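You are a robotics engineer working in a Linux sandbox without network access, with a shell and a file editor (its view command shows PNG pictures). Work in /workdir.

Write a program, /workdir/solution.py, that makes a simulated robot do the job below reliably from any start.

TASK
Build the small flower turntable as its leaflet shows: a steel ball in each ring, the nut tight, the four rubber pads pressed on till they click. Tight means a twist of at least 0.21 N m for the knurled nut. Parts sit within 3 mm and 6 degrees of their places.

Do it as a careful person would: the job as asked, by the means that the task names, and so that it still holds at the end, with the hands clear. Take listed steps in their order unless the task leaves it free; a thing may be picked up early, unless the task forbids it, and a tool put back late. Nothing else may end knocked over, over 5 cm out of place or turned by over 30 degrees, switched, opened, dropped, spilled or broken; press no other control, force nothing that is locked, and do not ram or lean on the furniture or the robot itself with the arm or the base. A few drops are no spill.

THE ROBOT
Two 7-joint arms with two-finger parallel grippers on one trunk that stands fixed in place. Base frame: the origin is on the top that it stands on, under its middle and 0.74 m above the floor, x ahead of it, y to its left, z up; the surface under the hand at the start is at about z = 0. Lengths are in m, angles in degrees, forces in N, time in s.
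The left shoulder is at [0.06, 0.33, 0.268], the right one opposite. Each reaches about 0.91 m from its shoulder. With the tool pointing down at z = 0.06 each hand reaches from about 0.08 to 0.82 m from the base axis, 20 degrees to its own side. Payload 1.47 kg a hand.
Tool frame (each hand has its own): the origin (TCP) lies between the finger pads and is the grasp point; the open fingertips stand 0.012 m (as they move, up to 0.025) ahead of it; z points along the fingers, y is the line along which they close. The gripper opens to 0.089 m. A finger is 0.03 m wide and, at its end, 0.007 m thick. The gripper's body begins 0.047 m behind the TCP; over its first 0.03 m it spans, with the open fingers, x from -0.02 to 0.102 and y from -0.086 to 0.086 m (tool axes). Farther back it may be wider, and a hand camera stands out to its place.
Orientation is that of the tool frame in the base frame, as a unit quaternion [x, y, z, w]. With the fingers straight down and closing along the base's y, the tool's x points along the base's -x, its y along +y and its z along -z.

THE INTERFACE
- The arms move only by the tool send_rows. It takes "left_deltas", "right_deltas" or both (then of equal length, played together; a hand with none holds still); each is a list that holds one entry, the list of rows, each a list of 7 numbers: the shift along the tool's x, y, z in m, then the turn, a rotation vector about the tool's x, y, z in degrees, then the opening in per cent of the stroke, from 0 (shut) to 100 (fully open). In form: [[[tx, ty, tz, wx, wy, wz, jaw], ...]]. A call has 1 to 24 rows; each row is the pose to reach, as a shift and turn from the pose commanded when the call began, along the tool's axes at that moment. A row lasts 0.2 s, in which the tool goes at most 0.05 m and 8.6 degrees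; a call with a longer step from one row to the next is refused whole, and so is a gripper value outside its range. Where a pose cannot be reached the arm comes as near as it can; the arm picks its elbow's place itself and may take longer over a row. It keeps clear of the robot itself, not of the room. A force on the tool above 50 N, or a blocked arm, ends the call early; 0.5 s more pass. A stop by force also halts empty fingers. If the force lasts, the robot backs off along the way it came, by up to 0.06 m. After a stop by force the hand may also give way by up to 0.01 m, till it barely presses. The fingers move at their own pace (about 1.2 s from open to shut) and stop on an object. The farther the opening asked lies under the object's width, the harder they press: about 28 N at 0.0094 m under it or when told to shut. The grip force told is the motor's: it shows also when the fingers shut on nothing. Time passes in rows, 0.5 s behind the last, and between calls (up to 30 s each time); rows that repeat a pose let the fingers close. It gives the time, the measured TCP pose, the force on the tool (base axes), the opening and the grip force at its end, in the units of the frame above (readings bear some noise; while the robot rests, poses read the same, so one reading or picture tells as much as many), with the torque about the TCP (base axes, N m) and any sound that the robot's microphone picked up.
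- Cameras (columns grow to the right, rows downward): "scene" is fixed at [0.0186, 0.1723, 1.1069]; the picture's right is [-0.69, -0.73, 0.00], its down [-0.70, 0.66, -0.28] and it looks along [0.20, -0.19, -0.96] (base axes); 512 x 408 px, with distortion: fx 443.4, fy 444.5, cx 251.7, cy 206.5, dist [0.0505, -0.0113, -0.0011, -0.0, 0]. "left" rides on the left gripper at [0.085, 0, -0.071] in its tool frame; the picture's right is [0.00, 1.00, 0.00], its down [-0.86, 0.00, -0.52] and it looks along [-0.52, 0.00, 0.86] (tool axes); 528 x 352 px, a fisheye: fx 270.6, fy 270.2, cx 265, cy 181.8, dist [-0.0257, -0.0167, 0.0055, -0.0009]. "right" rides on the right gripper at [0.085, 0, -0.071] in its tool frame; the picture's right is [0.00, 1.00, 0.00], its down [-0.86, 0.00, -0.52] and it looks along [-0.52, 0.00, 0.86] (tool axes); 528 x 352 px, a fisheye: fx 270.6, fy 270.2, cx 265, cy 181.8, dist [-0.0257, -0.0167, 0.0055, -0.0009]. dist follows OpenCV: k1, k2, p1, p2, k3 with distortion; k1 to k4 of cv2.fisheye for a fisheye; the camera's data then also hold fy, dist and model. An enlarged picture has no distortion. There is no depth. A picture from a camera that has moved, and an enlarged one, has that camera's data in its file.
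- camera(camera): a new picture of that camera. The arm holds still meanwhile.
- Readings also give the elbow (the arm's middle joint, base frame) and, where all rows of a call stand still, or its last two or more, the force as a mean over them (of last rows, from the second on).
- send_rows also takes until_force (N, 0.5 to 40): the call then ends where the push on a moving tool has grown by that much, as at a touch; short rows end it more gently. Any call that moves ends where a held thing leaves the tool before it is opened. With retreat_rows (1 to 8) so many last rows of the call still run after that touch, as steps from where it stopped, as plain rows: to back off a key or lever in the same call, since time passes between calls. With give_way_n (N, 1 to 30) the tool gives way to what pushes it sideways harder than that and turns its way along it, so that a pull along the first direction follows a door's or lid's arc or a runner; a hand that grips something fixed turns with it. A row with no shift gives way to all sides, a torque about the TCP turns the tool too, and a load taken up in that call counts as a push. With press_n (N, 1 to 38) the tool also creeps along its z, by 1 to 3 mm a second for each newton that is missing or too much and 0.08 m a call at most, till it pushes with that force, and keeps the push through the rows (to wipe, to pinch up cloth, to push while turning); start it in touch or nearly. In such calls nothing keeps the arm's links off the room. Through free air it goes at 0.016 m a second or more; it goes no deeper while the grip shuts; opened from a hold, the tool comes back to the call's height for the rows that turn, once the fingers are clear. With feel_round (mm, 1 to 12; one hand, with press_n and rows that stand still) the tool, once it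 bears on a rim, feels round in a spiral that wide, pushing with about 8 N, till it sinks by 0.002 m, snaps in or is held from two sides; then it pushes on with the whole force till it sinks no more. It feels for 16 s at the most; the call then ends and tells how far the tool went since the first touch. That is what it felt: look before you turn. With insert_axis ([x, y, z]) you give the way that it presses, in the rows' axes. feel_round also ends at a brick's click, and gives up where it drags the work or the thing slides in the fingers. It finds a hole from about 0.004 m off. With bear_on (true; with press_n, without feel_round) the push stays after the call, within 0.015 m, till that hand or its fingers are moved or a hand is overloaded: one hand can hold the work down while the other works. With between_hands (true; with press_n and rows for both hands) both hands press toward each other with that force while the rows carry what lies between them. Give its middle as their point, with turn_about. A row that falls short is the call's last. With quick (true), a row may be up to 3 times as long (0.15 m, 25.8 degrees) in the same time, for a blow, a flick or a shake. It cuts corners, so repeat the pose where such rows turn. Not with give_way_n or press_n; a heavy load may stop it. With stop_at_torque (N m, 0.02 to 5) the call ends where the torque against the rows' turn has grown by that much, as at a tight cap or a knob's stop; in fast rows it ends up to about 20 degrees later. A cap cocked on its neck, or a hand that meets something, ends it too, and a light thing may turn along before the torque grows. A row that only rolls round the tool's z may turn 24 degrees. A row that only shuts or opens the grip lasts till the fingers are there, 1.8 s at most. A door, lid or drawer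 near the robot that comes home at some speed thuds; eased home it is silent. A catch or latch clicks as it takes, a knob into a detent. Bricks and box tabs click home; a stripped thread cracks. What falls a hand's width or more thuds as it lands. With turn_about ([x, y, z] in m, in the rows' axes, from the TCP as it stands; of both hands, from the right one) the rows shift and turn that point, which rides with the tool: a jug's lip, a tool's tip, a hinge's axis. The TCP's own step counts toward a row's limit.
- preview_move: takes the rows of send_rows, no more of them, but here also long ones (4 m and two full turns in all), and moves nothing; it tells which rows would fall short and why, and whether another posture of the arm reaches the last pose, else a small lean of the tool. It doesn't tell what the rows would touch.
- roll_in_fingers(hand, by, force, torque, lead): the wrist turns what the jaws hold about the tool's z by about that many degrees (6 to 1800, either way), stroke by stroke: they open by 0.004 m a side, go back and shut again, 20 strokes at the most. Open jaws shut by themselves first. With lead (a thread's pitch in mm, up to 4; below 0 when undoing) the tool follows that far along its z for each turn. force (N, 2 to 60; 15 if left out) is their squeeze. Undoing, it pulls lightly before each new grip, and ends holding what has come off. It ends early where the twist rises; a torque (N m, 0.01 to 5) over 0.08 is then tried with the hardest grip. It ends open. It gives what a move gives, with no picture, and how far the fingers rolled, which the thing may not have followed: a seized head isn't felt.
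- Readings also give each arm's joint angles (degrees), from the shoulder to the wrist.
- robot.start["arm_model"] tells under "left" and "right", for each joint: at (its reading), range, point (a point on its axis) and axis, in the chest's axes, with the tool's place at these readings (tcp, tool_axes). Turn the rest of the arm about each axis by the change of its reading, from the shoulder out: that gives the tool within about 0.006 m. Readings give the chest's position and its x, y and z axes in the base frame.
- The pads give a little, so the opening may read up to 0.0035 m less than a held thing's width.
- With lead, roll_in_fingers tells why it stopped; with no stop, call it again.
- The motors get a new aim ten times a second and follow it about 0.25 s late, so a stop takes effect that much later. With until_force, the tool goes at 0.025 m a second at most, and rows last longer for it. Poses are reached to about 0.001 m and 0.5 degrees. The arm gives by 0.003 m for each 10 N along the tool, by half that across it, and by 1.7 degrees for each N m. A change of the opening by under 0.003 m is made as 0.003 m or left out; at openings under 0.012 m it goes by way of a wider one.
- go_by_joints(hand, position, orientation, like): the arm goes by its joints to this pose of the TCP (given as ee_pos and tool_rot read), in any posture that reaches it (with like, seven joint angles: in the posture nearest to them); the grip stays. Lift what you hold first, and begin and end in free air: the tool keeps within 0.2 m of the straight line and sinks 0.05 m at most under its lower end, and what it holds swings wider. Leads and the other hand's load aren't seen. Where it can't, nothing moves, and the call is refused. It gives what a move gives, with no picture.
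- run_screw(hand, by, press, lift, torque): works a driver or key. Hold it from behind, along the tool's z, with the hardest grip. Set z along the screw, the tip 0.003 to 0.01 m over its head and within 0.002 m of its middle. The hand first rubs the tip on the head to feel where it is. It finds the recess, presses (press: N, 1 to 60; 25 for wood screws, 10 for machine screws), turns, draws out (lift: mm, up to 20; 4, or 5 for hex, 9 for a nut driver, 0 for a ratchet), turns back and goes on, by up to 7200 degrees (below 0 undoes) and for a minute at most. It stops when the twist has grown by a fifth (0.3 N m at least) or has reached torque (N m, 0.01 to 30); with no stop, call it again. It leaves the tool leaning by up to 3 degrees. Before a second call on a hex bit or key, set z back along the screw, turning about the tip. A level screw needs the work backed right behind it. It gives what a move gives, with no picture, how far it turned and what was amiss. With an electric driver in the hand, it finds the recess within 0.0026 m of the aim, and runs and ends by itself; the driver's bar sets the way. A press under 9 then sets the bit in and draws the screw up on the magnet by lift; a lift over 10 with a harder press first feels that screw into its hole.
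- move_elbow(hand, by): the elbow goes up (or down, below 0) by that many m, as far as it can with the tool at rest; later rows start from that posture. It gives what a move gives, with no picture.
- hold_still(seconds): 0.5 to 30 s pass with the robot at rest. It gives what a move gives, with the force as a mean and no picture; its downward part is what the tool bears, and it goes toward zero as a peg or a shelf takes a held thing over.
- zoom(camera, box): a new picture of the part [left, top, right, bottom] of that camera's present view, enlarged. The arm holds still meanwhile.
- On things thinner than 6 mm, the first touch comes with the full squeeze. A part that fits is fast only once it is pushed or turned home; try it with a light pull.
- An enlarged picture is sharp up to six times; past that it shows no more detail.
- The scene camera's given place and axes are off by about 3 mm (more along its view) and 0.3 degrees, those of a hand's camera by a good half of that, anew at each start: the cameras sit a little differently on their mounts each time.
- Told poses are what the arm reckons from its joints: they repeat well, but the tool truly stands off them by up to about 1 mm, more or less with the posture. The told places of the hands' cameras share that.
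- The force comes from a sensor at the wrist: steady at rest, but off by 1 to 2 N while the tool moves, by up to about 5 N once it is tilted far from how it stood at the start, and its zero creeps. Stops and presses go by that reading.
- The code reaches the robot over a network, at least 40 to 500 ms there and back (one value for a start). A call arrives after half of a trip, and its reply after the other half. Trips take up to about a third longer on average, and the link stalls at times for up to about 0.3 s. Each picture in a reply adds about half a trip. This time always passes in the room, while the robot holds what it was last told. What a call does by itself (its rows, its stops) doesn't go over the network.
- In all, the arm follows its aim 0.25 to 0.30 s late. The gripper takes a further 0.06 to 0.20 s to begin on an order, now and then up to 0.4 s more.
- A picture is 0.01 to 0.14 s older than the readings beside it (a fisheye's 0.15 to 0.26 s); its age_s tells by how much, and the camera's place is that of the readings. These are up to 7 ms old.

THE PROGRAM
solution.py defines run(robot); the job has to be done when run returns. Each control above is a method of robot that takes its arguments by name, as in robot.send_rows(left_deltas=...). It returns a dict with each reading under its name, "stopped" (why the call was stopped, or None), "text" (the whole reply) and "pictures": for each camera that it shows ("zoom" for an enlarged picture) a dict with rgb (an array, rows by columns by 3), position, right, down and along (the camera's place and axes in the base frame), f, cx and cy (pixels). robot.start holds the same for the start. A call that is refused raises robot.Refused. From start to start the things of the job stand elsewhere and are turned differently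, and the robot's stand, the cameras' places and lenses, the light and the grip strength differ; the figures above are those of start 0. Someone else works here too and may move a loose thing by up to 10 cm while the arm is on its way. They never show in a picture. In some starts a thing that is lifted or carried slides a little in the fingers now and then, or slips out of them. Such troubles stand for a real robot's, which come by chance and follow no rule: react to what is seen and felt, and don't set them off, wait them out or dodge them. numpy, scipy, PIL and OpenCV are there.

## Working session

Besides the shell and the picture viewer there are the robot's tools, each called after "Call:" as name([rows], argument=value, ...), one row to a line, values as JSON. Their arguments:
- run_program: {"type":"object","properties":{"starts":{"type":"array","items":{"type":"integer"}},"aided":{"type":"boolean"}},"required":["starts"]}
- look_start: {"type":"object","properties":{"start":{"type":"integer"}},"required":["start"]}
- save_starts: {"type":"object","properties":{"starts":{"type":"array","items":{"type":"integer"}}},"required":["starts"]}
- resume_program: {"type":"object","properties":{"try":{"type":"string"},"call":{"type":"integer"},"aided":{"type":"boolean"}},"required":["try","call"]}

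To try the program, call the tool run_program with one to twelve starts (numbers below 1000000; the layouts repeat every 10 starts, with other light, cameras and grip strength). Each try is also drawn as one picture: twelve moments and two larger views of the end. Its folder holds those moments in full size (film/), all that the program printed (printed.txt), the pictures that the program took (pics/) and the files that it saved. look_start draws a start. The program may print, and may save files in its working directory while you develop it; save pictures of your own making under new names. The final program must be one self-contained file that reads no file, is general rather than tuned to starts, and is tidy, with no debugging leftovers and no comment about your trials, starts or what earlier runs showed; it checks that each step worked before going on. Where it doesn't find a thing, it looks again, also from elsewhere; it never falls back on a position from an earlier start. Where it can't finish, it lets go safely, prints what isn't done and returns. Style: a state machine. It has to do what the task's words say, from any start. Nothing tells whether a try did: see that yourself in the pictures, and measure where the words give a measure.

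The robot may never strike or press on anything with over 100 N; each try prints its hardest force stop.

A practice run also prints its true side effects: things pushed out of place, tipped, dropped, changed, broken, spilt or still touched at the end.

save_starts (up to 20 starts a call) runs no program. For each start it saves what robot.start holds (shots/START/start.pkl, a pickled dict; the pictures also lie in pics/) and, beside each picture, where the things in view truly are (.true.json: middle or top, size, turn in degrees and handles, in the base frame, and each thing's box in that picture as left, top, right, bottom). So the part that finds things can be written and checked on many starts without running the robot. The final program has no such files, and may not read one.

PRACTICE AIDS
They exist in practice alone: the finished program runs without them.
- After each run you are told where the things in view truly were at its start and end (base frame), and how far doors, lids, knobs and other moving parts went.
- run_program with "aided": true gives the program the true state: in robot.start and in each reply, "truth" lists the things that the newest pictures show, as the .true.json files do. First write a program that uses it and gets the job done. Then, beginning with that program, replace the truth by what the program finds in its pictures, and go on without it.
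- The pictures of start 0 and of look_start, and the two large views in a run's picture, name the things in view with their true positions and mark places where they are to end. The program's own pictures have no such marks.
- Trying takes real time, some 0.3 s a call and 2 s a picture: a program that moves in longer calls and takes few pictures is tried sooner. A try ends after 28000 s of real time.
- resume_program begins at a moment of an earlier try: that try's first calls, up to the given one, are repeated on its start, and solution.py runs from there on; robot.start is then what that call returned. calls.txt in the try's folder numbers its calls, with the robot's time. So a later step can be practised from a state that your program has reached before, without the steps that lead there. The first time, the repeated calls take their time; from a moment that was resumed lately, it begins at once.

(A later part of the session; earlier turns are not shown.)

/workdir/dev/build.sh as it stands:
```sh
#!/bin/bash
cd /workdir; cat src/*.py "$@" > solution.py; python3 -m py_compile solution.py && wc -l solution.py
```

```bash
cd /workdir; cat dev/log.py; cat dev/fb.sh; cat dev/v.py; cat dev/ed.py; cat /tmp/t11.py; ls dev
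```

```text
# ---- development log
import time as _time
np.set_printoptions(precision=2, suppress=True, linewidth=200)
_LOG = open("log.txt", "w"); _N = [0]; _T = [0.0]; _print = print
def log(*a): _print(*a, file=_LOG, flush=True)
def print(*a):
    log("!!", *a)
    if not str(a[0]).startswith(("glint", "pockets", "pad", "dbg")): _print(*a)
_fit = fit
def fit(shape, pose, pictures, *a, **k):
    f = _fit(shape, pose, pictures, *a, **k); _N[0] += 1
    log(f"    fit#{_N[0]} {shape.name} score {f.score:.2f} at {f.pose.p*1000} moved {(f.pose.p-pose.p)*1000} yaw {f.pose.yaw:.1f} tilt {f.pose.tilt:.1f}" + (f" mount {f.mount.p*1000} {turn_vector(f.mount.R)}" if norm(f.mount.p) else ""))
    pic = pictures[-1]; im = pic.rgb[:, :, ::-1].astype("u1").copy()
    placed = pic.camera @ f.mount.inv() @ pic.camera.inv() @ f.pose
    pts, px, ac, found = pic.find_edges(shape, placed, 0.0005)
    for (u, v), ok in zip(pic.project(placed @ pts), found):
        cv2.circle(im, (int(u*16), int(v*16)), 16, (0, 255, 0) if ok else (0, 0, 255), -1, cv2.LINE_AA, 4)
    cv2.imwrite(f"f{_N[0]:03d}_{shape.name[:6].replace(' ','')}.jpg", im)
    return f
_call = Arm.call
def _logged(self, control, **k):
    r = _call(self, control, **k)
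    if "time" in r:
        _T[0] = r["time"]; s = self.side; rows = k.get(s + "_deltas", [[]])[0]
        opts = {a: b for a, b in k.items() if a in ("until_force", "press_n", "feel_round", "by", "torque")}
        log(f"  {r['time']:6.1f} {s[0]} {control[:5]} n={len(rows)} {opts or ''} p={vec(*r[s+'_ee_pos'])*1000} gap={r[s+'_finger_gap']*1000:.1f} F={r[s+'_ft_force']} sw={r[s+'_joint angles'][0]-r[s+'_joint angles'][2]:.0f} q4,7={[round(r[s+'_joint angles'][i]) for i in (3,6)]} out={self.joints.outreach(vec(*r[s+'_joint angles'])):.3f} {(r['stopped'] or '').replace('the force on the tool changed by as much as was asked','TOUCH')[:90]} {r.get('heard') or ''}")
    return r
Arm.call = _logged
def _wrap(name):
    f = getattr(Job, name)
    def g(self):
        log(f"== {name} {self.kind.name} t={_T[0]}")
        out = f(self)
        if name == "survey":
            for t in self.loose: t.shape is not BALL and log("    ", t.shape.name, t.pose.p*1000, round(t.pose.yaw))
            cv2.imwrite("terrain.png", (np.sqrt(self.terrain().heights()/0.35)*255).astype("u1")[::-1, ::-1])
            import pickle; pickle.dump(dict(centre=self.centre, heights=self.room.heights, walls=self.room.walls, loose=[(t.shape.name, t.pose.p, t.pose.R) for t in self.loose if t.shape is not BALL]), open(f"survey{_T[0]:.0f}.pkl", "wb")); log("    walls", self.room.walls)
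        return out
    setattr(Job, name, g)
for _s in State:
    if hasattr(Job, _s.name.lower()): _wrap(_s.name.lower())

_glint = glint
def glint(picture, pose):
    g = _glint(picture, pose); log(f"    glint {g:.2f} at {pose.p*1000}"); return g
#!/bin/bash
# usage: dev/fb.sh '{("ball",1):"r"}'
cd /workdir; python3 - "$1" <<'P'
import sys
open('/tmp/fault.py','w').write(open('/workdir/dev/log.py').read()+open('/workdir/dev/fault.py').read().replace('@@',sys.argv[1]))
P
dev/build.sh /tmp/fault.py
import sys,json,glob,pickle,time,os
exec(''.join(open(f).read() for f in sorted(glob.glob('/workdir/src/*.py'))))
np.set_printoptions(precision=4,suppress=True,linewidth=170)
def load(f):
    if f.endswith('.pkl'): return pickle.load(open(f,'rb'))
    d=json.load(open(f[:-4]+'.json')); d['rgb']=cv2.imread(f)[:,:,::-1].copy(); return d
def truth(s):
    T=[]
    for f in glob.glob(f'/workdir/shots/{s}/pics/*.true.json'):
        for t in json.load(open(f))['things']:
            if not any(t['name']==u['name'] and t['centre']==u['centre'] for u in T): T.append(t)
    B=np.array([t['centre'] for t in T if t['name']=='steel ball'])
    if len(B)==8 and not any(t['name']=='ball block' for t in T):
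        c=B.mean(0); ax=np.linalg.svd((B-c)[:,:2])[2][1]
        T.append(dict(name='ball block',centre=[c[0],c[1],0.007],foot_top_z=[0,0.014],yaw=bearing(ax)))
    return T
NAMES={'base':'green spindle base','bush':'brass bush','cage':'ball cage','ball':'steel ball','ball block':'ball block','disc':'plywood disc','washer':'thick washer','nut':'knurled nut','pad':'rubber pad'}
def overlay(pic,items,k=1.0,gain=1.0):
    im=(255*(pic.rgb[:,:,::-1]/255)**(1/gain)).astype('u1'); im=cv2.resize(im,None,fx=k,fy=k,interpolation=cv2.INTER_CUBIC)
    for shape,pose in items:
        pts,px,ac,found=pic.find_edges(shape,pose,0.0005)
        for (u,v),f in zip(pic.project(pose@pts),found):
            cv2.circle(im,(int(((u+.5)*k-.5)*16),int(((v+.5)*k-.5)*16)),14,(0,255,0) if f else (0,0,255),-1,cv2.LINE_AA,4)
    return im
def sheet(ims,cols,size,name='/tmp/m.png',labels=None):
    ims=[cv2.resize(i,(size,size*i.shape[0]//i.shape[1]),interpolation=cv2.INTER_AREA) for i in ims]; h=max(i.shape[0] for i in ims)
    W=np.zeros((h*((len(ims)+cols-1)//cols),size*cols,3),'u1')
    for n,i in enumerate(ims):
        if labels: cv2.putText(i,str(labels[n]),(3,13),0,0.45,(0,255,255),1,cv2.LINE_AA)
        W[h*(n//cols):h*(n//cols)+i.shape[0],size*(n%cols):size*(n%cols+1)]=i
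    cv2.imwrite(name,W)
def residuals(S,pose,p,w=0.001):
    res={}
    pts,px,ac,ok=p.find_edges(S,pose,w)
    pr=p.project(pose@pts); out=unit(p.project(pose@(pts+1e-4*unit(pts*(1,1,0))))-pr)
    d=((px-pr)*out).sum(1)/p.pixels_per_metre(pose.p)*1000
    for q,dd,o in zip(pts,d,ok):
        if o: res.setdefault((float(round(norm(q[:2])*1000,1)),float(round(q[2]*1000,1))),[]).append(dd)
    return {a:(len(b),round(float(np.median(b)),2)) for a,b in sorted(res.items()) if len(b)>8}
def edit(p, pairs):
    p='/workdir/src/'+p if not p.startswith('/') else p
    s=open(p).read()
    for a,b in pairs:
        assert s.count(a)==1,(s.count(a),a)
        s=s.replace(a,b)
    open(p,'w').write(s)
def between(p, a, b, new):
    p='/workdir/src/'+p if not p.startswith('/') else p
    s=open(p).read(); assert s.count(a)==1,(s.count(a),a)
    i=s.index(a); j=s.index(b,i+len(a)) if b else len(s)
    open(p,'w').write(s[:i]+new+s[j:])
exec(open('/workdir/dev/v.py').read())
def pic_near(run,p,zmin,zmax,after):
    out=[]
    for f in sorted(glob.glob(f'/workdir/runs/{run}/pics/*_zoom.json')):
        if int(f.split('/')[-1][:3])<after: continue
        d=json.load(open(f))
        if zmin<d['position'][2]<zmax and d['f']>600:
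            P=Picture(load(f[:-5]+'.png'),table=vec(-0.3,0.05)); 
            if norm(P.project(p)-264)<60 and P.pixels_per_metre(p)>3000: out.append(P)
    return out
ims=[];lab=[]
for run,p,z0,z1,after in (('031_start31',vec(.311,.137,0),0.1,0.3,560),('031_start31',vec(.305,.135,0),0.3,0.5,560),('031_start25',vec(.400,-.046,0.048),0.3,0.5,500),('031_start25',vec(.398,-.047,0.048),0.1,0.3,500),('031_start31',vec(.264,-.010,0.048),0.3,0.5,560),('031_start31',vec(.214,.023,0.048),0.3,0.5,560),('031_start23',vec(.364,.08,0),0.1,0.3,480),('031_start25',vec(.459,-.198,0),0.1,0.5,800)):
    for P in pic_near(run,p+UP*0.012,z0,z1,after)[:1]:
        t=time.time(); f=identify(PAD,Pose(p),P,0.014 if z1<0.4 else 0.006)
        print(run,PAD.middle(f.pose),round(f.score,2),round(f.pose.tilt),round(time.time()-t,1)); ims.append(overlay(P,[(PAD,f.pose)],1,1.3)); lab.append(f'{f.score:.2f} {f.pose.tilt:.0f}')
sheet(ims,4,330,labels=lab)
build.sh
ed.py
exp1.py
exp2.py
exp3.py
exp4.py
exp5.py
exp6.py
fault.py
fb.sh
fit0.py
ins.py
lib0.py
log.py
m1.py
m2.py
m3.py
mont.py
sim.py
v.py
```

```bash
cd /workdir; dev/build.sh; ls runs/032_start23; cat runs/032_start23/printed.txt; grep -n "==\|!!" runs/032_start23/log.txt | tail -80
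```

```text
1667 solution.py
calls.txt
f001_base.jpg
f002_base.jpg
f003_base.jpg
f004_base.jpg
f005_base.jpg
f006_base.jpg
f007_base.jpg
f008_base.jpg
f009_base.jpg
f010_base.jpg
f011_base.jpg
f012_bush.jpg
f013_bush.jpg
f014_base.jpg
f015_bush.jpg
f016_bush.jpg
f017_bush.jpg
f018_bush.jpg
f019_bush.jpg
f020_bush.jpg
f021_bush.jpg
f022_bush.jpg
f023_bush.jpg
f024_bush.jpg
f025_bush.jpg
f026_bush.jpg
f027_bush.jpg
f028_bush.jpg
f029_bush.jpg
f030_bush.jpg
f031_bush.jpg
f032_bush.jpg
f033_bush.jpg
f034_bush.jpg
f035_bush.jpg
f036_bush.jpg
f037_pin.jpg
f038_base.jpg
f039_bush.jpg
f040_cage.jpg
f041_base.jpg
f042_cage.jpg
f043_cage.jpg
f044_ballb.jpg
f045_cage.jpg
f046_base.jpg
f047_cage.jpg
f048_ballb.jpg
f049_cage.jpg
f050_base.jpg
f051_cage.jpg
f052_ballb.jpg
f053_cage.jpg
f054_base.jpg
f055_cage.jpg
f056_ballb.jpg
f057_cage.jpg
f058_base.jpg
f059_cage.jpg
f060_ballb.jpg
f061_cage.jpg
f062_base.jpg
f063_cage.jpg
f064_ballb.jpg
f065_cage.jpg
f066_base.jpg
f067_cage.jpg
f068_ballb.jpg
f069_cage.jpg
f070_base.jpg
f071_cage.jpg
f072_ballb.jpg
f073_cage.jpg
f074_base.jpg
f075_cage.jpg
f076_disc.jpg
f077_disc.jpg
f078_disc.jpg
f079_pin.jpg
f080_disc.jpg
f081_disc.jpg
f082_disc.jpg
f083_washer.jpg
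f084_washer.jpg
f085_washer.jpg
f086_pin.jpg
f087_disc.jpg
f088_washer.jpg
f089_nut.jpg
f090_nut.jpg
f091_pin.jpg
f092_disc.jpg
f093_nut.jpg
f094_disc.jpg
f095_pad.jpg
f096_pad.jpg
f097_pad.jpg
f098_pad.jpg
f099_pad.jpg
f100_pad.jpg
f101_disc.jpg
f102_pad.jpg
f103_pad.jpg
f104_pad.jpg
f105_pad.jpg
f106_pad.jpg
f107_pad.jpg
f108_pad.jpg
f109_pad.jpg
f110_pad.jpg
f111_pad.jpg
f112_pad.jpg
f113_pad.jpg
f114_pad.jpg
f115_pin.jpg
f116_disc.jpg
f117_pad.jpg
f118_pad.jpg
f119_pad.jpg
f120_pad.jpg
f121_disc.jpg
f122_pad.jpg
f123_pad.jpg
f124_pad.jpg
f125_pad.jpg
f126_pad.jpg
f127_pad.jpg
f128_pad.jpg
f129_pad.jpg
f130_pad.jpg
f131_pad.jpg
f132_pad.jpg
f133_pin.jpg
f134_disc.jpg
f135_pad.jpg
f136_pad.jpg
f137_pad.jpg
f138_pad.jpg
f139_disc.jpg
f140_pad.jpg
f141_pad.jpg
f142_pad.jpg
f143_pad.jpg
f144_pad.jpg
f145_pad.jpg
f146_pad.jpg
f147_pad.jpg
f148_pad.jpg
f149_pad.jpg
f150_pad.jpg
f151_pin.jpg
f152_disc.jpg
f153_pad.jpg
f154_pad.jpg
f155_pad.jpg
f156_pad.jpg
f157_disc.jpg
f158_pad.jpg
f159_pad.jpg
f160_pad.jpg
f161_pad.jpg
f162_pad.jpg
f163_pad.jpg
f164_disc.jpg
f165_pad.jpg
f166_pad.jpg
f167_pad.jpg
f168_pad.jpg
f169_pad.jpg
f170_pad.jpg
f171_pad.jpg
f172_pad.jpg
f173_pad.jpg
f174_pad.jpg
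f175_pad.jpg
f176_pad.jpg
f177_pad.jpg
f178_pad.jpg
f179_pad.jpg
f180_pad.jpg
f181_pad.jpg
f182_pad.jpg
f183_pad.jpg
f184_pad.jpg
f185_pad.jpg
f186_pad.jpg
f187_pad.jpg
f188_pad.jpg
f189_pad.jpg
f190_pad.jpg
f191_pad.jpg
f192_pad.jpg
f193_pad.jpg
f194_pad.jpg
f195_pad.jpg
f196_pad.jpg
f197_pad.jpg
f198_pad.jpg
f199_pad.jpg
f200_pad.jpg
f201_pad.jpg
f202_pad.jpg
f203_pad.jpg
f204_pad.jpg
f205_pad.jpg
f206_pad.jpg
f207_pad.jpg
f208_pad.jpg
f209_pad.jpg
f210_pad.jpg
f211_pad.jpg
f212_pad.jpg
f213_pad.jpg
f214_pad.jpg
f215_pad.jpg
f216_pad.jpg
f217_pad.jpg
f218_pad.jpg
f219_pad.jpg
f220_pad.jpg
f221_pad.jpg
f222_pad.jpg
f223_pad.jpg
f224_pad.jpg
f225_pad.jpg
f226_pad.jpg
f227_pad.jpg
f228_pad.jpg
f229_pad.jpg
f230_pad.jpg
f231_pad.jpg
f232_pad.jpg
f233_pad.jpg
f234_pad.jpg
f235_pad.jpg
f236_pad.jpg
f237_pad.jpg
f238_pad.jpg
f239_pad.jpg
f240_pad.jpg
f241_pad.jpg
f242_pad.jpg
f243_pad.jpg
f244_pad.jpg
f245_pad.jpg
f246_pad.jpg
f247_pad.jpg
f248_pad.jpg
f249_pad.jpg
f250_pad.jpg
f251_pad.jpg
f252_pad.jpg
f253_pad.jpg
f254_pad.jpg
f255_pad.jpg
f256_pad.jpg
f257_pad.jpg
f258_pad.jpg
f259_pad.jpg
f260_pad.jpg
f261_pad.jpg
f262_pad.jpg
f263_pad.jpg
f264_pad.jpg
f265_pad.jpg
f266_pad.jpg
f267_pad.jpg
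f268_pad.jpg
f269_pad.jpg
f270_pad.jpg
f271_pad.jpg
f272_pad.jpg
f273_pad.jpg
f274_pad.jpg
f275_pad.jpg
f276_pad.jpg
f277_pad.jpg
f278_pad.jpg
f279_pad.jpg
f280_pad.jpg
f281_pad.jpg
f282_pad.jpg
f283_pad.jpg
f284_pad.jpg
f285_pad.jpg
f286_pad.jpg
f287_pad.jpg
f288_pad.jpg
f289_pad.jpg
f290_pad.jpg
f291_pad.jpg
f292_pad.jpg
f293_pad.jpg
f294_pad.jpg
f295_pad.jpg
f296_pad.jpg
f297_pad.jpg
f298_pad.jpg
f299_pad.jpg
f300_pad.jpg
f301_pad.jpg
f302_pad.jpg
f303_pad.jpg
f304_pad.jpg
f305_pad.jpg
f306_pad.jpg
f307_pad.jpg
f308_pad.jpg
f309_pad.jpg
f310_disc.jpg
f311_pad.jpg
f312_pad.jpg
f313_pad.jpg
f314_pad.jpg
f315_disc.jpg
f316_pad.jpg
f317_pad.jpg
f318_pad.jpg
f319_pad.jpg
f320_pad.jpg
f321_pad.jpg
f322_pad.jpg
f323_pad.jpg
f324_pad.jpg
f325_pad.jpg
f326_pad.jpg
f327_pad.jpg
f328_pad.jpg
f329_pad.jpg
f330_pad.jpg
f331_pad.jpg
f332_pad.jpg
f333_pad.jpg
f334_pad.jpg
f335_pad.jpg
f336_pad.jpg
f337_pad.jpg
f338_pad.jpg
f339_pad.jpg
f340_pad.jpg
f341_pad.jpg
f342_pad.jpg
f343_pad.jpg
f344_pad.jpg
f345_pad.jpg
f346_pad.jpg
f347_pad.jpg
f348_pad.jpg
f349_pad.jpg
f350_pad.jpg
f351_pad.jpg
f352_pad.jpg
f353_pad.jpg
f354_pad.jpg
f355_pad.jpg
f356_pad.jpg
f357_pad.jpg
f358_pad.jpg
f359_pad.jpg
f360_pad.jpg
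f361_pad.jpg
f362_pad.jpg
f363_pad.jpg
f364_pad.jpg
f365_pad.jpg
f366_pad.jpg
f367_pad.jpg
f368_pad.jpg
f369_pad.jpg
f370_pad.jpg
f371_pad.jpg
f372_pad.jpg
f373_pad.jpg
f374_pad.jpg
f375_pad.jpg
f376_pad.jpg
f377_pad.jpg
f378_pad.jpg
f379_pad.jpg
f380_pad.jpg
f381_pad.jpg
f382_pad.jpg
f383_pad.jpg
f384_pad.jpg
f385_pad.jpg
f386_pad.jpg
f387_pad.jpg
f388_pad.jpg
f389_pad.jpg
f390_pad.jpg
f391_pad.jpg
f392_pad.jpg
f393_pad.jpg
f394_pad.jpg
f395_pad.jpg
f396_pad.jpg
f397_pad.jpg
f398_pad.jpg
f399_pad.jpg
f400_pad.jpg
f401_pad.jpg
f402_pad.jpg
f403_pad.jpg
f404_pad.jpg
f405_pad.jpg
f406_pad.jpg
f407_pad.jpg
f408_pad.jpg
f409_pad.jpg
f410_pad.jpg
f411_pad.jpg
f412_pad.jpg
f413_pad.jpg
f414_pad.jpg
f415_pad.jpg
f416_pad.jpg
f417_pad.jpg
f418_pad.jpg
f419_pad.jpg
f420_pad.jpg
f421_pad.jpg
f422_pad.jpg
f423_pad.jpg
f424_pad.jpg
f425_pad.jpg
f426_pad.jpg
f427_pad.jpg
f428_pad.jpg
f429_pad.jpg
f430_pad.jpg
f431_pad.jpg
f432_pad.jpg
f433_pad.jpg
f434_pad.jpg
f435_pad.jpg
f436_pad.jpg
f437_pad.jpg
f438_pad.jpg
f439_pad.jpg
f440_pad.jpg
f441_pad.jpg
f442_pad.jpg
f443_pad.jpg
f444_pad.jpg
f445_pad.jpg
f446_pad.jpg
f447_pad.jpg
f448_pad.jpg
f449_pad.jpg
f450_pad.jpg
f451_pad.jpg
f452_pad.jpg
f453_pad.jpg
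f454_pad.jpg
f455_pad.jpg
f456_pad.jpg
f457_pad.jpg
f458_pad.jpg
f459_pad.jpg
f460_pad.jpg
f461_pad.jpg
f462_pad.jpg
f463_pad.jpg
f464_pad.jpg
f465_pad.jpg
f466_pad.jpg
f467_pad.jpg
f468_disc.jpg
f469_pad.jpg
f470_pad.jpg
f471_pad.jpg
f472_pad.jpg
f473_disc.jpg
f474_pad.jpg
f475_pad.jpg
f476_pad.jpg
f477_pad.jpg
f478_pad.jpg
f479_pad.jpg
f480_pad.jpg
f481_pad.jpg
f482_pad.jpg
f483_pad.jpg
f484_pad.jpg
f485_pad.jpg
f486_pad.jpg
f487_pad.jpg
f488_pad.jpg
f489_pad.jpg
f490_pad.jpg
f491_pad.jpg
f492_pad.jpg
f493_pad.jpg
f494_pad.jpg
f495_pad.jpg
f496_pad.jpg
f497_pad.jpg
f498_pad.jpg
f499_pad.jpg
f500_pad.jpg
f501_pad.jpg
f502_pad.jpg
f503_pad.jpg
f504_pad.jpg
f505_pad.jpg
f506_pad.jpg
f507_pad.jpg
f508_pad.jpg
f509_pad.jpg
f510_pad.jpg
f511_pad.jpg
f512_pad.jpg
f513_pad.jpg
f514_pad.jpg
f515_pad.jpg
f516_pad.jpg
f517_pad.jpg
f518_pad.jpg
f519_pad.jpg
f520_pad.jpg
f521_pad.jpg
f522_pad.jpg
f523_pad.jpg
f524_pad.jpg
f525_pad.jpg
f526_pad.jpg
f527_pad.jpg
f528_pad.jpg
f529_pad.jpg
f530_pad.jpg
f531_pad.jpg
f532_pad.jpg
f533_pad.jpg
f534_pad.jpg
f535_pad.jpg
f536_pad.jpg
f537_pad.jpg
f538_pad.jpg
f539_pad.jpg
f540_pad.jpg
f541_pad.jpg
f542_pad.jpg
f543_pad.jpg
f544_pad.jpg
f545_pad.jpg
f546_pad.jpg
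f547_pad.jpg
f548_pad.jpg
f549_pad.jpg
f550_pad.jpg
f551_pad.jpg
f552_pad.jpg
f553_pad.jpg
f554_pad.jpg
f555_pad.jpg
f556_pad.jpg
f557_pad.jpg
f558_pad.jpg
f559_pad.jpg
f560_pad.jpg
f561_pad.jpg
f562_pad.jpg
f563_pad.jpg
f564_pad.jpg
f565_pad.jpg
f566_pad.jpg
f567_pad.jpg
f568_pad.jpg
f569_pad.jpg
f570_pad.jpg
f571_pad.jpg
f572_pad.jpg
f573_pad.jpg
f574_pad.jpg
f575_pad.jpg
f576_pad.jpg
f577_pad.jpg
f578_pad.jpg
f579_pad.jpg
f580_pad.jpg
f581_pad.jpg
f582_pad.jpg
f583_pad.jpg
f584_pad.jpg
f585_pad.jpg
f586_pad.jpg
f587_pad.jpg
f588_pad.jpg
f589_pad.jpg
f590_pad.jpg
f591_pad.jpg
f592_pad.jpg
f593_pad.jpg
f594_pad.jpg
f595_pad.jpg
f596_pad.jpg
f597_pad.jpg
f598_pad.jpg
f599_pad.jpg
f600_pad.jpg
f601_pad.jpg
f602_pad.jpg
f603_pad.jpg
f604_pad.jpg
f605_pad.jpg
f606_pad.jpg
f607_pad.jpg
f608_pad.jpg
f609_pad.jpg
f610_pad.jpg
f611_pad.jpg
f612_pad.jpg
f613_pad.jpg
f614_pad.jpg
f615_pad.jpg
f616_pad.jpg
f617_pad.jpg
f618_pad.jpg
f619_pad.jpg
f620_pad.jpg
f621_pad.jpg
f622_pad.jpg
f623_pad.jpg
f624_pad.jpg
f625_pad.jpg
f626_pad.jpg
f627_pad.jpg
f628_pad.jpg
f629_pad.jpg
f630_pad.jpg
f631_pad.jpg
f632_pad.jpg
f633_pad.jpg
f634_pad.jpg
f635_pad.jpg
f636_pad.jpg
f637_pad.jpg
f638_pad.jpg
f639_pad.jpg
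f640_pad.jpg
f641_pad.jpg
f642_pad.jpg
f643_pad.jpg
f644_pad.jpg
f645_pad.jpg
f646_pad.jpg
f647_pad.jpg
f648_pad.jpg
f649_pad.jpg
f650_pad.jpg
f651_pad.jpg
f652_pad.jpg
f653_pad.jpg
f654_pad.jpg
f655_pad.jpg
f656_pad.jpg
f657_pad.jpg
f658_pad.jpg
f659_pad.jpg
f660_pad.jpg
f661_pad.jpg
f662_pad.jpg
f663_pad.jpg
f664_pad.jpg
f665_pad.jpg
f666_pad.jpg
f667_pad.jpg
f668_pad.jpg
f669_pad.jpg
f670_pad.jpg
f671_pad.jpg
f672_pad.jpg
f673_pad.jpg
f674_pad.jpg
f675_pad.jpg
f676_pad.jpg
f677_pad.jpg
f678_pad.jpg
f679_pad.jpg
f680_pad.jpg
f681_pad.jpg
f682_pad.jpg
f683_pad.jpg
f684_pad.jpg
f685_pad.jpg
f686_pad.jpg
f687_pad.jpg
f688_pad.jpg
f689_disc.jpg
f690_pad.jpg
f691_pad.jpg
f692_pad.jpg
f693_pad.jpg
f694_disc.jpg
f695_pad.jpg
f696_pad.jpg
f697_pad.jpg
f698_pad.jpg
f699_pad.jpg
f700_pad.jpg
f701_pad.jpg
f702_pad.jpg
f703_pad.jpg
f704_pad.jpg
f705_pad.jpg
f706_pad.jpg
f707_pad.jpg
f708_pad.jpg
f709_pad.jpg
f710_pad.jpg
f711_pad.jpg
f712_pad.jpg
f713_pad.jpg
f714_pad.jpg
f715_pad.jpg
f716_pad.jpg
f717_pad.jpg
f718_pad.jpg
f719_pad.jpg
f720_pad.jpg
f721_pad.jpg
f722_pad.jpg
f723_pad.jpg
f724_pad.jpg
f725_pad.jpg
f726_pad.jpg
f727_pad.jpg
f728_pad.jpg
f729_pad.jpg
f730_pad.jpg
f731_pad.jpg
f732_pad.jpg
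f733_pad.jpg
f734_pad.jpg
f735_pad.jpg
f736_pad.jpg
f737_pad.jpg
f738_pad.jpg
f739_pad.jpg
f740_pad.jpg
f741_pad.jpg
f742_pad.jpg
f743_pad.jpg
f744_pad.jpg
f745_pad.jpg
f746_pad.jpg
f747_pad.jpg
f748_pad.jpg
f749_pad.jpg
f750_pad.jpg
f751_pad.jpg
f752_pad.jpg
f753_pad.jpg
f754_pad.jpg
f755_pad.jpg
f756_pad.jpg
f757_pad.jpg
f758_pad.jpg
f759_pad.jpg
f760_pad.jpg
f761_pad.jpg
f762_pad.jpg
f763_pad.jpg
f764_pad.jpg
f765_pad.jpg
f766_pad.jpg
f767_pad.jpg
f768_pad.jpg
f769_pad.jpg
f770_pad.jpg
f771_pad.jpg
f772_pad.jpg
f773_pad.jpg
f774_pad.jpg
f775_pad.jpg
f776_pad.jpg
f777_pad.jpg
f778_pad.jpg
f779_pad.jpg
f780_pad.jpg
f781_pad.jpg
f782_pad.jpg
f783_pad.jpg
f784_pad.jpg
f785_pad.jpg
f786_pad.jpg
f787_pad.jpg
f788_pad.jpg
f789_pad.jpg
f790_pad.jpg
f791_pad.jpg
f792_pad.jpg
f793_pad.jpg
f794_pad.jpg
f795_pad.jpg
f796_pad.jpg
f797_pad.jpg
f798_pad.jpg
f799_pad.jpg
f800_pad.jpg
f801_pad.jpg
f802_pad.jpg
f803_pad.jpg
f804_pad.jpg
f805_pad.jpg
f806_pad.jpg
f807_pad.jpg
f808_pad.jpg
f809_pad.jpg
f810_pad.jpg
f811_pad.jpg
f812_pad.jpg
f813_pad.jpg
f814_pad.jpg
f815_pad.jpg
f816_pad.jpg
f817_pad.jpg
f818_pad.jpg
f819_pad.jpg
f820_pad.jpg
f821_pad.jpg
f822_pad.jpg
f823_pad.jpg
f824_pad.jpg
f825_pad.jpg
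f826_pad.jpg
f827_pad.jpg
f828_pad.jpg
f829_pad.jpg
f830_pad.jpg
f831_pad.jpg
f832_pad.jpg
f833_pad.jpg
f834_pad.jpg
f835_pad.jpg
f836_pad.jpg
f837_pad.jpg
f838_pad.jpg
f839_pad.jpg
f840_pad.jpg
f841_pad.jpg
f842_pad.jpg
f843_pad.jpg
f844_pad.jpg
f845_pad.jpg
f846_pad.jpg
f847_pad.jpg
f848_pad.jpg
f849_pad.jpg
f850_pad.jpg
f851_pad.jpg
f852_pad.jpg
f853_pad.jpg
f854_pad.jpg
f855_pad.jpg
f856_pad.jpg
f857_pad.jpg
f858_pad.jpg
f859_pad.jpg
f860_pad.jpg
f861_pad.jpg
f862_pad.jpg
f863_pad.jpg
f864_pad.jpg
f865_pad.jpg
f866_pad.jpg
f867_pad.jpg
f868_pad.jpg
f869_pad.jpg
f870_pad.jpg
f871_pad.jpg
f872_pad.jpg
f873_pad.jpg
f874_pad.jpg
f875_pad.jpg
f876_pad.jpg
f877_pad.jpg
f878_pad.jpg
f879_pad.jpg
f880_pad.jpg
f881_pad.jpg
f882_pad.jpg
f883_pad.jpg
f884_pad.jpg
f885_pad.jpg
f886_pad.jpg
f887_pad.jpg
f888_pad.jpg
f889_pad.jpg
f890_pad.jpg
f891_pad.jpg
f892_pad.jpg
f893_pad.jpg
f894_pad.jpg
f895_pad.jpg
f896_pad.jpg
f897_pad.jpg
f898_pad.jpg
f899_pad.jpg
f900_pad.jpg
f901_pad.jpg
f902_pad.jpg
f903_pad.jpg
f904_pad.jpg
f905_pad.jpg
f906_pad.jpg
f907_pad.jpg
f908_pad.jpg
f909_pad.jpg
f910_pad.jpg
f911_pad.jpg
f912_pad.jpg
f913_pad.jpg
f914_pad.jpg
f915_pad.jpg
f916_pad.jpg
f917_pad.jpg
f918_pad.jpg
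f919_pad.jpg
f920_pad.jpg
f921_pad.jpg
f922_pad.jpg
f923_pad.jpg
f924_pad.jpg
f925_pad.jpg
f926_pad.jpg
f927_pad.jpg
f928_pad.jpg
film
film.png
log.txt
pics
printed.txt
solution.py
survey1085.pkl
survey1163.pkl
survey1281.pkl
survey29.pkl
terrain.png
FAULT bush share 0.45 at [284.21  30.68  60.63] t=141.3
MOUNT: the bush slipped out of the fingers.
MOUNT: the cage slipped out of the fingers.
FAULT pad share 0.62 at [312.83  64.62  71.12] t=827.9
MOUNT: the pad slipped out of the fingers.
FAULT pad share 0.52 at [317.6  163.49  68.94] t=1000.3
MOUNT: the pad slipped out of the fingers.
APPROACH: there is no room or reach for the hand.
APPROACH: there is no room or reach for the hand.
The pad isn't where it was; looking for it.
APPROACH: there is no room or reach for the hand.
APPROACH: there is no room or reach for the hand.
The pad isn't where it was; looking for it.
APPROACH: there is no room or reach for the hand.
APPROACH: there is no room or reach for the hand.
The pad isn't where it was; looking for it.
PICK: the fingers didn't close on the pad.
Not done: pad (1 to go), pressing the pads home.
660:== inspect pad t=915.8
667:== press pad t=917.8
672:== inspect pad t=927.1
679:== approach pad t=929.2
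684:== pick pad t=938.2
691:== mount pad t=949.9
706:== inspect pad t=964.5
714:== press pad t=968.2
719:== inspect pad t=977.4
726:== approach pad t=979.5
730:== pick pad t=984.3
738:== mount pad t=996.8
740:!! FAULT pad share 0.52 at [317.6  163.49  68.94] t=1000.3
742:!! MOUNT: the pad slipped out of the fingers.
743:== recover pad t=1001.7
746:== calibrate pad t=1004.5
747:== inspect pad t=1004.5
754:== approach pad t=1006.8
755:== search pad t=1006.8
816:== approach pad t=1017.0
849:== approach pad t=1024.9
875:== approach pad t=1039.8
908:== approach pad t=1047.7
909:!! APPROACH: there is no room or reach for the hand.
910:== recover pad t=1047.7
911:== calibrate pad t=1047.7
912:== inspect pad t=1047.7
919:== approach pad t=1051.6
920:!! APPROACH: there is no room or reach for the hand.
921:== recover pad t=1051.6
922:== survey pad t=1051.6
942:== calibrate pad t=1084.6
943:== inspect pad t=1084.6
950:== approach pad t=1106.9
983:!! The pad isn't where it was; looking for it.
984:== approach pad t=1110.9
985:== search pad t=1110.9
1107:== approach pad t=1120.2
1108:!! APPROACH: there is no room or reach for the hand.
1109:== recover pad t=1120.2
1110:== calibrate pad t=1120.2
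1111:== inspect pad t=1120.2
1118:== approach pad t=1133.3
1119:!! APPROACH: there is no room or reach for the hand.
1120:== recover pad t=1133.3
1121:== survey pad t=1133.3
1141:== calibrate pad t=1163.1
1142:== inspect pad t=1163.1
1149:== approach pad t=1185.2
1182:!! The pad isn't where it was; looking for it.
1183:== approach pad t=1189.7
1184:== search pad t=1189.7
1276:== approach pad t=1200.8
1310:== approach pad t=1216.8
1345:== approach pad t=1231.7
1380:== approach pad t=1242.4
1381:!! APPROACH: there is no room or reach for the hand.
1382:== recover pad t=1242.4
1383:== calibrate pad t=1242.4
1384:== inspect pad t=1242.4
1392:== approach pad t=1247.8
1393:!! APPROACH: there is no room or reach for the hand.
1394:== recover pad t=1247.8
1395:== survey pad t=1247.8
1415:== calibrate pad t=1281.3
1416:== inspect pad t=1281.3
1423:== approach pad t=1303.3
1456:!! The pad isn't where it was; looking for it.
1457:== approach pad t=1307.0
1458:== search pad t=1307.0
1551:== approach pad t=1317.8
1576:== approach pad t=1332.5
1603:== approach pad t=1337.1
1624:== approach pad t=1340.4
1648:== approach pad t=1344.0
1656:== approach pad t=1348.8
1678:== pick pad t=1352.6
1683:!! PICK: the fingers didn't close on the pad.
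1684:== recover pad t=1361.8
1690:!! Not done: pad (1 to go), pressing the pads home.
```

Call:
run_program(starts=[36,39])

```text
start 36: the program ran to its end; ended at 872 s after 423 calls; force stops 0; side effects: none; picture: runs/033_start36/film.png
truly, at the start (base frame, m): green spindle base middle [0.289, -0.042, 0.035], turned -91.0 degrees; brass bush middle [0.431, -0.156, 0.015], turned -82.0 degrees; ball cage middle [0.289, -0.255, 0.005], turned -87.0 degrees; steel ball middle [0.259, -0.452, 0.019], turned -56.0 degrees; steel ball middle [0.294, -0.429, 0.019], turned -56.0 degrees; steel ball middle [0.329, -0.406, 0.019], turned -56.0 degrees; steel ball middle [0.364, -0.383, 0.019], turned -56.0 degrees; steel ball middle [0.282, -0.487, 0.019], turned -56.0 degrees; steel ball middle [0.317, -0.464, 0.019], turned -56.0 degrees; steel ball middle [0.352, -0.441, 0.019], turned -56.0 degrees; steel ball middle [0.387, -0.418, 0.019], turned -56.0 degrees; plywood disc middle [0.275, 0.192, 0.012], turned -73.0 degrees; thick washer middle [0.417, -0.215, 0.004], turned -75.0 degrees; knurled nut middle [0.462, -0.284, 0.006], turned -75.0 degrees; rubber pad middle [0.459, 0.096, 0.013], turned -51.0 degrees; rubber pad middle [0.521, 0.179, 0.013], turned -65.0 degrees
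truly, at the end (base frame, m): green spindle base middle [0.289, -0.042, 0.035], turned -91.0 degrees; ball cage middle [0.289, -0.042, 0.025], turned -59.0 degrees; plywood disc middle [0.288, -0.042, 0.047], turned -106.0 degrees; thick washer middle [0.29, -0.042, 0.053], turned -43.0 degrees; knurled nut middle [0.289, -0.042, 0.063], turned -58.0 degrees; rubber pad middle [0.256, 0.015, 0.061], turned -64.0 degrees; rubber pad middle [0.231, -0.075, 0.061], turned -123.0 degrees; rubber pad middle [0.346, -0.01, 0.061], turned -146.0 degrees; rubber pad middle [0.321, -0.1, 0.061], turned -158.0 degrees; potted bay middle [0.344, -0.647, 0.253], turned 0.0 degrees
The turntable is built.

start 39: the program ran to its end; ended at 902 s after 412 calls; force stops 0; side effects: none; picture: runs/033_start39/film.png
truly, at the start (base frame, m): green spindle base middle [0.247, 0.072, 0.035], turned -91.0 degrees; brass bush middle [0.385, -0.069, 0.015], turned -122.0 degrees; ball cage middle [0.149, -0.12, 0.005], turned -96.0 degrees; steel ball middle [0.306, -0.273, 0.019], turned -127.0 degrees; steel ball middle [0.34, -0.298, 0.019], turned -127.0 degrees; steel ball middle [0.373, -0.323, 0.019], turned -127.0 degrees; steel ball middle [0.407, -0.348, 0.019], turned -127.0 degrees; steel ball middle [0.281, -0.306, 0.019], turned -127.0 degrees; steel ball middle [0.315, -0.332, 0.019], turned -127.0 degrees; steel ball middle [0.348, -0.357, 0.019], turned -127.0 degrees; steel ball middle [0.382, -0.382, 0.019], turned -127.0 degrees; plywood disc middle [0.248, 0.289, 0.012], turned -93.0 degrees; thick washer middle [0.339, -0.114, 0.004], turned -80.0 degrees; knurled nut middle [0.428, -0.181, 0.006], turned -93.0 degrees; rubber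 pad middle [0.408, 0.205, 0.013], turned -67.0 degrees; rubber pad middle [0.439, 0.28, 0.013], turned -116.0 degrees
truly, at the end (base frame, m): green spindle base middle [0.247, 0.071, 0.035], turned -91.0 degrees; brass bush middle [0.247, 0.072, 0.034], turned -106.0 degrees; ball cage middle [0.247, 0.072, 0.025], turned -103.0 degrees; plywood disc middle [0.246, 0.072, 0.047], turned -103.0 degrees; thick washer middle [0.247, 0.071, 0.053], turned -52.0 degrees; knurled nut middle [0.247, 0.071, 0.063], turned -62.0 degrees; rubber pad middle [0.211, 0.128, 0.061], turned -94.0 degrees; rubber pad middle [0.19, 0.037, 0.061], turned -71.0 degrees; rubber pad middle [0.302, 0.107, 0.061], turned -148.0 degrees; rubber pad middle [0.281, 0.016, 0.061], turned -175.0 degrees; potted bay middle [0.294, -0.547, 0.253], turned 0.0 degrees; bay pot middle [0.3, -0.558, 0.138], turned 0.0 degrees
The turntable is built.
```

```bash
cd /workdir; sed -n 740,760p runs/032_start23/log.txt | cut -c1-170; awk 'NR>755 && NR<1700' runs/032_start23/log.txt | grep -E "fit#.*score (0\.(7[2-9]|[89])|1\.)|==|!!" | grep -v "disc\|inspect\|calibrate\|recover" | cut -c1-130 | head -70
```

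```text
!! FAULT pad share 0.52 at [317.6  163.49  68.94] t=1000.3
  1001.7 l send_ n=1  p=[317.6 163.2 101.2] gap=13.7 F=[0.2, -0.1, 0.0] sw=-17 q4,7=[159, 90] out=0.421  
!! MOUNT: the pad slipped out of the fingers.
== recover pad t=1001.7
  1002.9 l send_ n=1  p=[317.6 163.2 101.2] gap=21.6 F=[0.2, 0.1, 0.1] sw=-17 q4,7=[159, 90] out=0.421  
  1004.5 l send_ n=4  p=[317.4 163.1 140.2] gap=21.6 F=[0.0, -0.4, -0.2] sw=-14 q4,7=[156, 89] out=0.429  
== calibrate pad t=1004.5
== inspect pad t=1004.5
  1006.8 l send_ n=7  p=[244.9  67.2 161.1] gap=21.6 F=[0.0, -0.1, -0.1] sw=-9 q4,7=[152, 85] out=0.436  
    fit#164 disc score 0.95 at [244.77  66.82  35.81] moved [ 0.1  -0.28 -0.71] yaw -173.4 tilt 0.0
    fit#165 pad score 1.00 at [203.77  15.14  47.86] moved [-0.02  0.06 -0.66] yaw 0.0 tilt 0.0
    fit#166 pad score 1.00 at [296.39  25.64  47.68] moved [-0.12 -0.2  -0.84] yaw 0.0 tilt 0.0
    fit#167 pad score 1.00 at [285.55 118.59  47.44] moved [-0.19  0.03 -1.08] yaw 0.0 tilt 0.0
    fit#168 pad score 0.07 at [194.55 107.26  48.4 ] moved [ 1.52 -0.53 -0.12] yaw 0.0 tilt 0.0
== approach pad t=1006.8
== search pad t=1006.8
  1010.6 l send_ n=11  p=[329.2 220.4 400.3] gap=21.6 F=[0.3, -0.3, -0.7] sw=-6 q4,7=[119, 92] out=0.434  
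  1015.0 l go_by n=0  p=[319.9 188.7 353. ] gap=21.6 F=[0.4, -0.5, -0.6] sw=-21 q4,7=[131, -84] out=0.403  
  1017.0 l send_ n=1  p=[320.  188.6 353.1] gap=88.8 F=[0.6, -0.4, -0.7] sw=-21 q4,7=[131, -84] out=0.403  
    fit#169 pad score 0.62 at [235.27  36.48  59.19] moved [-0.55 -0.18 -0.81] yaw 7.5 tilt 90.0
    fit#170 pad score 0.66 at [241.12  37.43  58.93] moved [ 0.4   0.77 -1.07] yaw 5.9 tilt 90.0
    fit#201 pad score 0.78 at [239.45 109.01  60.11] moved [-1.27 -0.49  0.11] yaw -83.2 tilt 90.0
    fit#225 pad score 0.80 at [234.59 108.15  39.9 ] moved [ -4.86  -0.86 -20.2 ] yaw -83.0 tilt 88.7
== approach pad t=1017.0
== approach pad t=1024.9
    fit#257 pad score 0.79 at [241.3   55.96  60.33] moved [ 1.37 -1.62  0.33] yaw 86.9 tilt 90.0
    fit#263 pad score 0.74 at [242.3   87.16  73.82] moved [-0.18 -1.09 -0.3 ] yaw 0.0 tilt 180.0
    fit#265 pad score 0.78 at [230.36  77.99  59.93] moved [-0.2  -1.07 -0.07] yaw -0.4 tilt 90.0
    fit#269 pad score 0.74 at [234.85  61.43  60.51] moved [ 0.5  -1.54  0.51] yaw 23.2 tilt 90.0
    fit#271 pad score 0.79 at [241.24  55.7   60.11] moved [-0.42 -2.46  0.11] yaw 86.7 tilt 90.0
== approach pad t=1039.8
    fit#309 pad score 0.79 at [249.08  49.63  56.06] moved [-3.08 -0.81 -3.77] yaw -263.0 tilt 91.7
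== approach pad t=1047.7
!! APPROACH: there is no room or reach for the hand.
    fit#311 pad score 1.00 at [203.54  15.31  48.18] moved [-0.33 -0.02 -0.35] yaw 0.0 tilt 0.0
    fit#312 pad score 1.00 at [296.37  25.86  47.62] moved [-0.23 -0.13 -0.9 ] yaw 0.0 tilt 0.0
    fit#313 pad score 1.00 at [285.65 119.01  47.66] moved [-0.3   0.3  -0.86] yaw 0.0 tilt 0.0
== approach pad t=1051.6
!! APPROACH: there is no room or reach for the hand.
== survey pad t=1051.6
    fit#316 pad score 1.00 at [203.85  15.2   47.75] moved [ 0.13 -0.06 -0.78] yaw 0.0 tilt 0.0
    fit#317 pad score 1.00 at [296.96  25.96  48.05] moved [ 0.53 -0.05 -0.47] yaw 0.0 tilt 0.0
    fit#318 pad score 1.00 at [286.12 119.01  48.14] moved [ 0.43  0.28 -0.38] yaw 0.0 tilt 0.0
== approach pad t=1106.9
!! The pad isn't where it was; looking for it.
== approach pad t=1110.9
== search pad t=1110.9
    fit#459 pad score 0.90 at [342.34  87.13  12.69] moved [ 0.73 -0.11  0.69] yaw 55.4 tilt 90.0
    fit#461 pad score 0.90 at [342.34  87.13  12.71] moved [-1.58  1.82  0.71] yaw 55.3 tilt 90.0
== approach pad t=1120.2
!! APPROACH: there is no room or reach for the hand.
    fit#469 pad score 1.00 at [201.13  17.46  48.01] moved [ 0.04  0.08 -0.51] yaw 0.0 tilt 0.0
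    fit#470 pad score 1.00 at [294.58  24.9   48.01] moved [ 0.45  0.01 -0.51] yaw 0.0 tilt 0.0
    fit#471 pad score 1.00 at [286.99 118.21  48.09] moved [ 0.37  0.29 -0.43] yaw 0.0 tilt 0.0
== approach pad t=1133.3
!! APPROACH: there is no room or reach for the hand.
== survey pad t=1133.3
    fit#474 pad score 1.00 at [201.22  17.53  47.77] moved [ 0.16 -0.08 -0.75] yaw 0.0 tilt 0.0
    fit#475 pad score 1.00 at [294.67  24.93  47.94] moved [ 0.57 -0.06 -0.59] yaw 0.0 tilt 0.0
    fit#476 pad score 1.00 at [287.11 118.26  48.19] moved [ 0.39  0.22 -0.33] yaw 0.0 tilt 0.0
== approach pad t=1185.2
!! The pad isn't where it was; looking for it.
== approach pad t=1189.7
== search pad t=1189.7
    fit#571 pad score 0.72 at [234.81  35.57  60.16] moved [0.39 1.01 0.16] yaw 4.3 tilt 90.0
    fit#579 pad score 0.72 at [234.77  35.56  60.  ] moved [-0.23 -0.74  0.  ] yaw 4.2 tilt 90.0
    fit#589 pad score 0.83 at [248.3   24.52  59.89] moved [ 0.8   0.72 -0.11] yaw -265.7 tilt 90.0
== approach pad t=1200.8
== approach pad t=1216.8
== approach pad t=1231.7
    fit#688 pad score 0.78 at [247.4   86.37  57.91] moved [-1.   -0.14 -2.11] yaw -265.5 tilt 88.2
== approach pad t=1242.4
!! APPROACH: there is no room or reach for the hand.
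    fit#690 pad score 1.00 at [201.02  17.43  48.29] moved [-0.19 -0.15 -0.23] yaw 0.0 tilt 0.0
    fit#691 pad score 1.00 at [294.04  24.66  47.74] moved [-0.21 -0.23 -0.78] yaw 0.0 tilt 0.0
    fit#692 pad score 1.00 at [286.64 118.15  47.59] moved [-0.3   0.21 -0.93] yaw 0.0 tilt 0.0
== approach pad t=1247.8
!! APPROACH: there is no room or reach for the hand.
== survey pad t=1247.8
    fit#695 pad score 1.00 at [201.23  17.27  47.78] moved [ 0.13 -0.06 -0.74] yaw 0.0 tilt 0.0
    fit#696 pad score 1.00 at [294.75  24.71  47.88] moved [ 0.61 -0.05 -0.65] yaw 0.0 tilt 0.0
    fit#697 pad score 1.00 at [287.09 118.03  48.18] moved [ 0.36  0.23 -0.34] yaw 0.0 tilt 0.0
== approach pad t=1303.3
!! The pad isn't where it was; looking for it.
== approach pad t=1307.0
== search pad t=1307.0
    fit#757 pad score 0.78 at [237.1   96.46  64.54] moved [ 0.2  -0.13  3.78] yaw 4.7 tilt 96.8
    fit#810 pad score 0.76 at [246.1   85.15  59.96] moved [ 1.2   1.35 -0.04] yaw -265.6 tilt 90.0
    fit#817 pad score 0.87 at [238.35  84.79  39.74] moved [ -7.75  -0.36 -20.22] yaw -265.6 tilt 89.2
== approach pad t=1317.8
    fit#818 pad score 0.72 at [245.46  70.63  57.77] moved [ 0.28 -1.9  -2.23] yaw -263.9 tilt 90.0
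```

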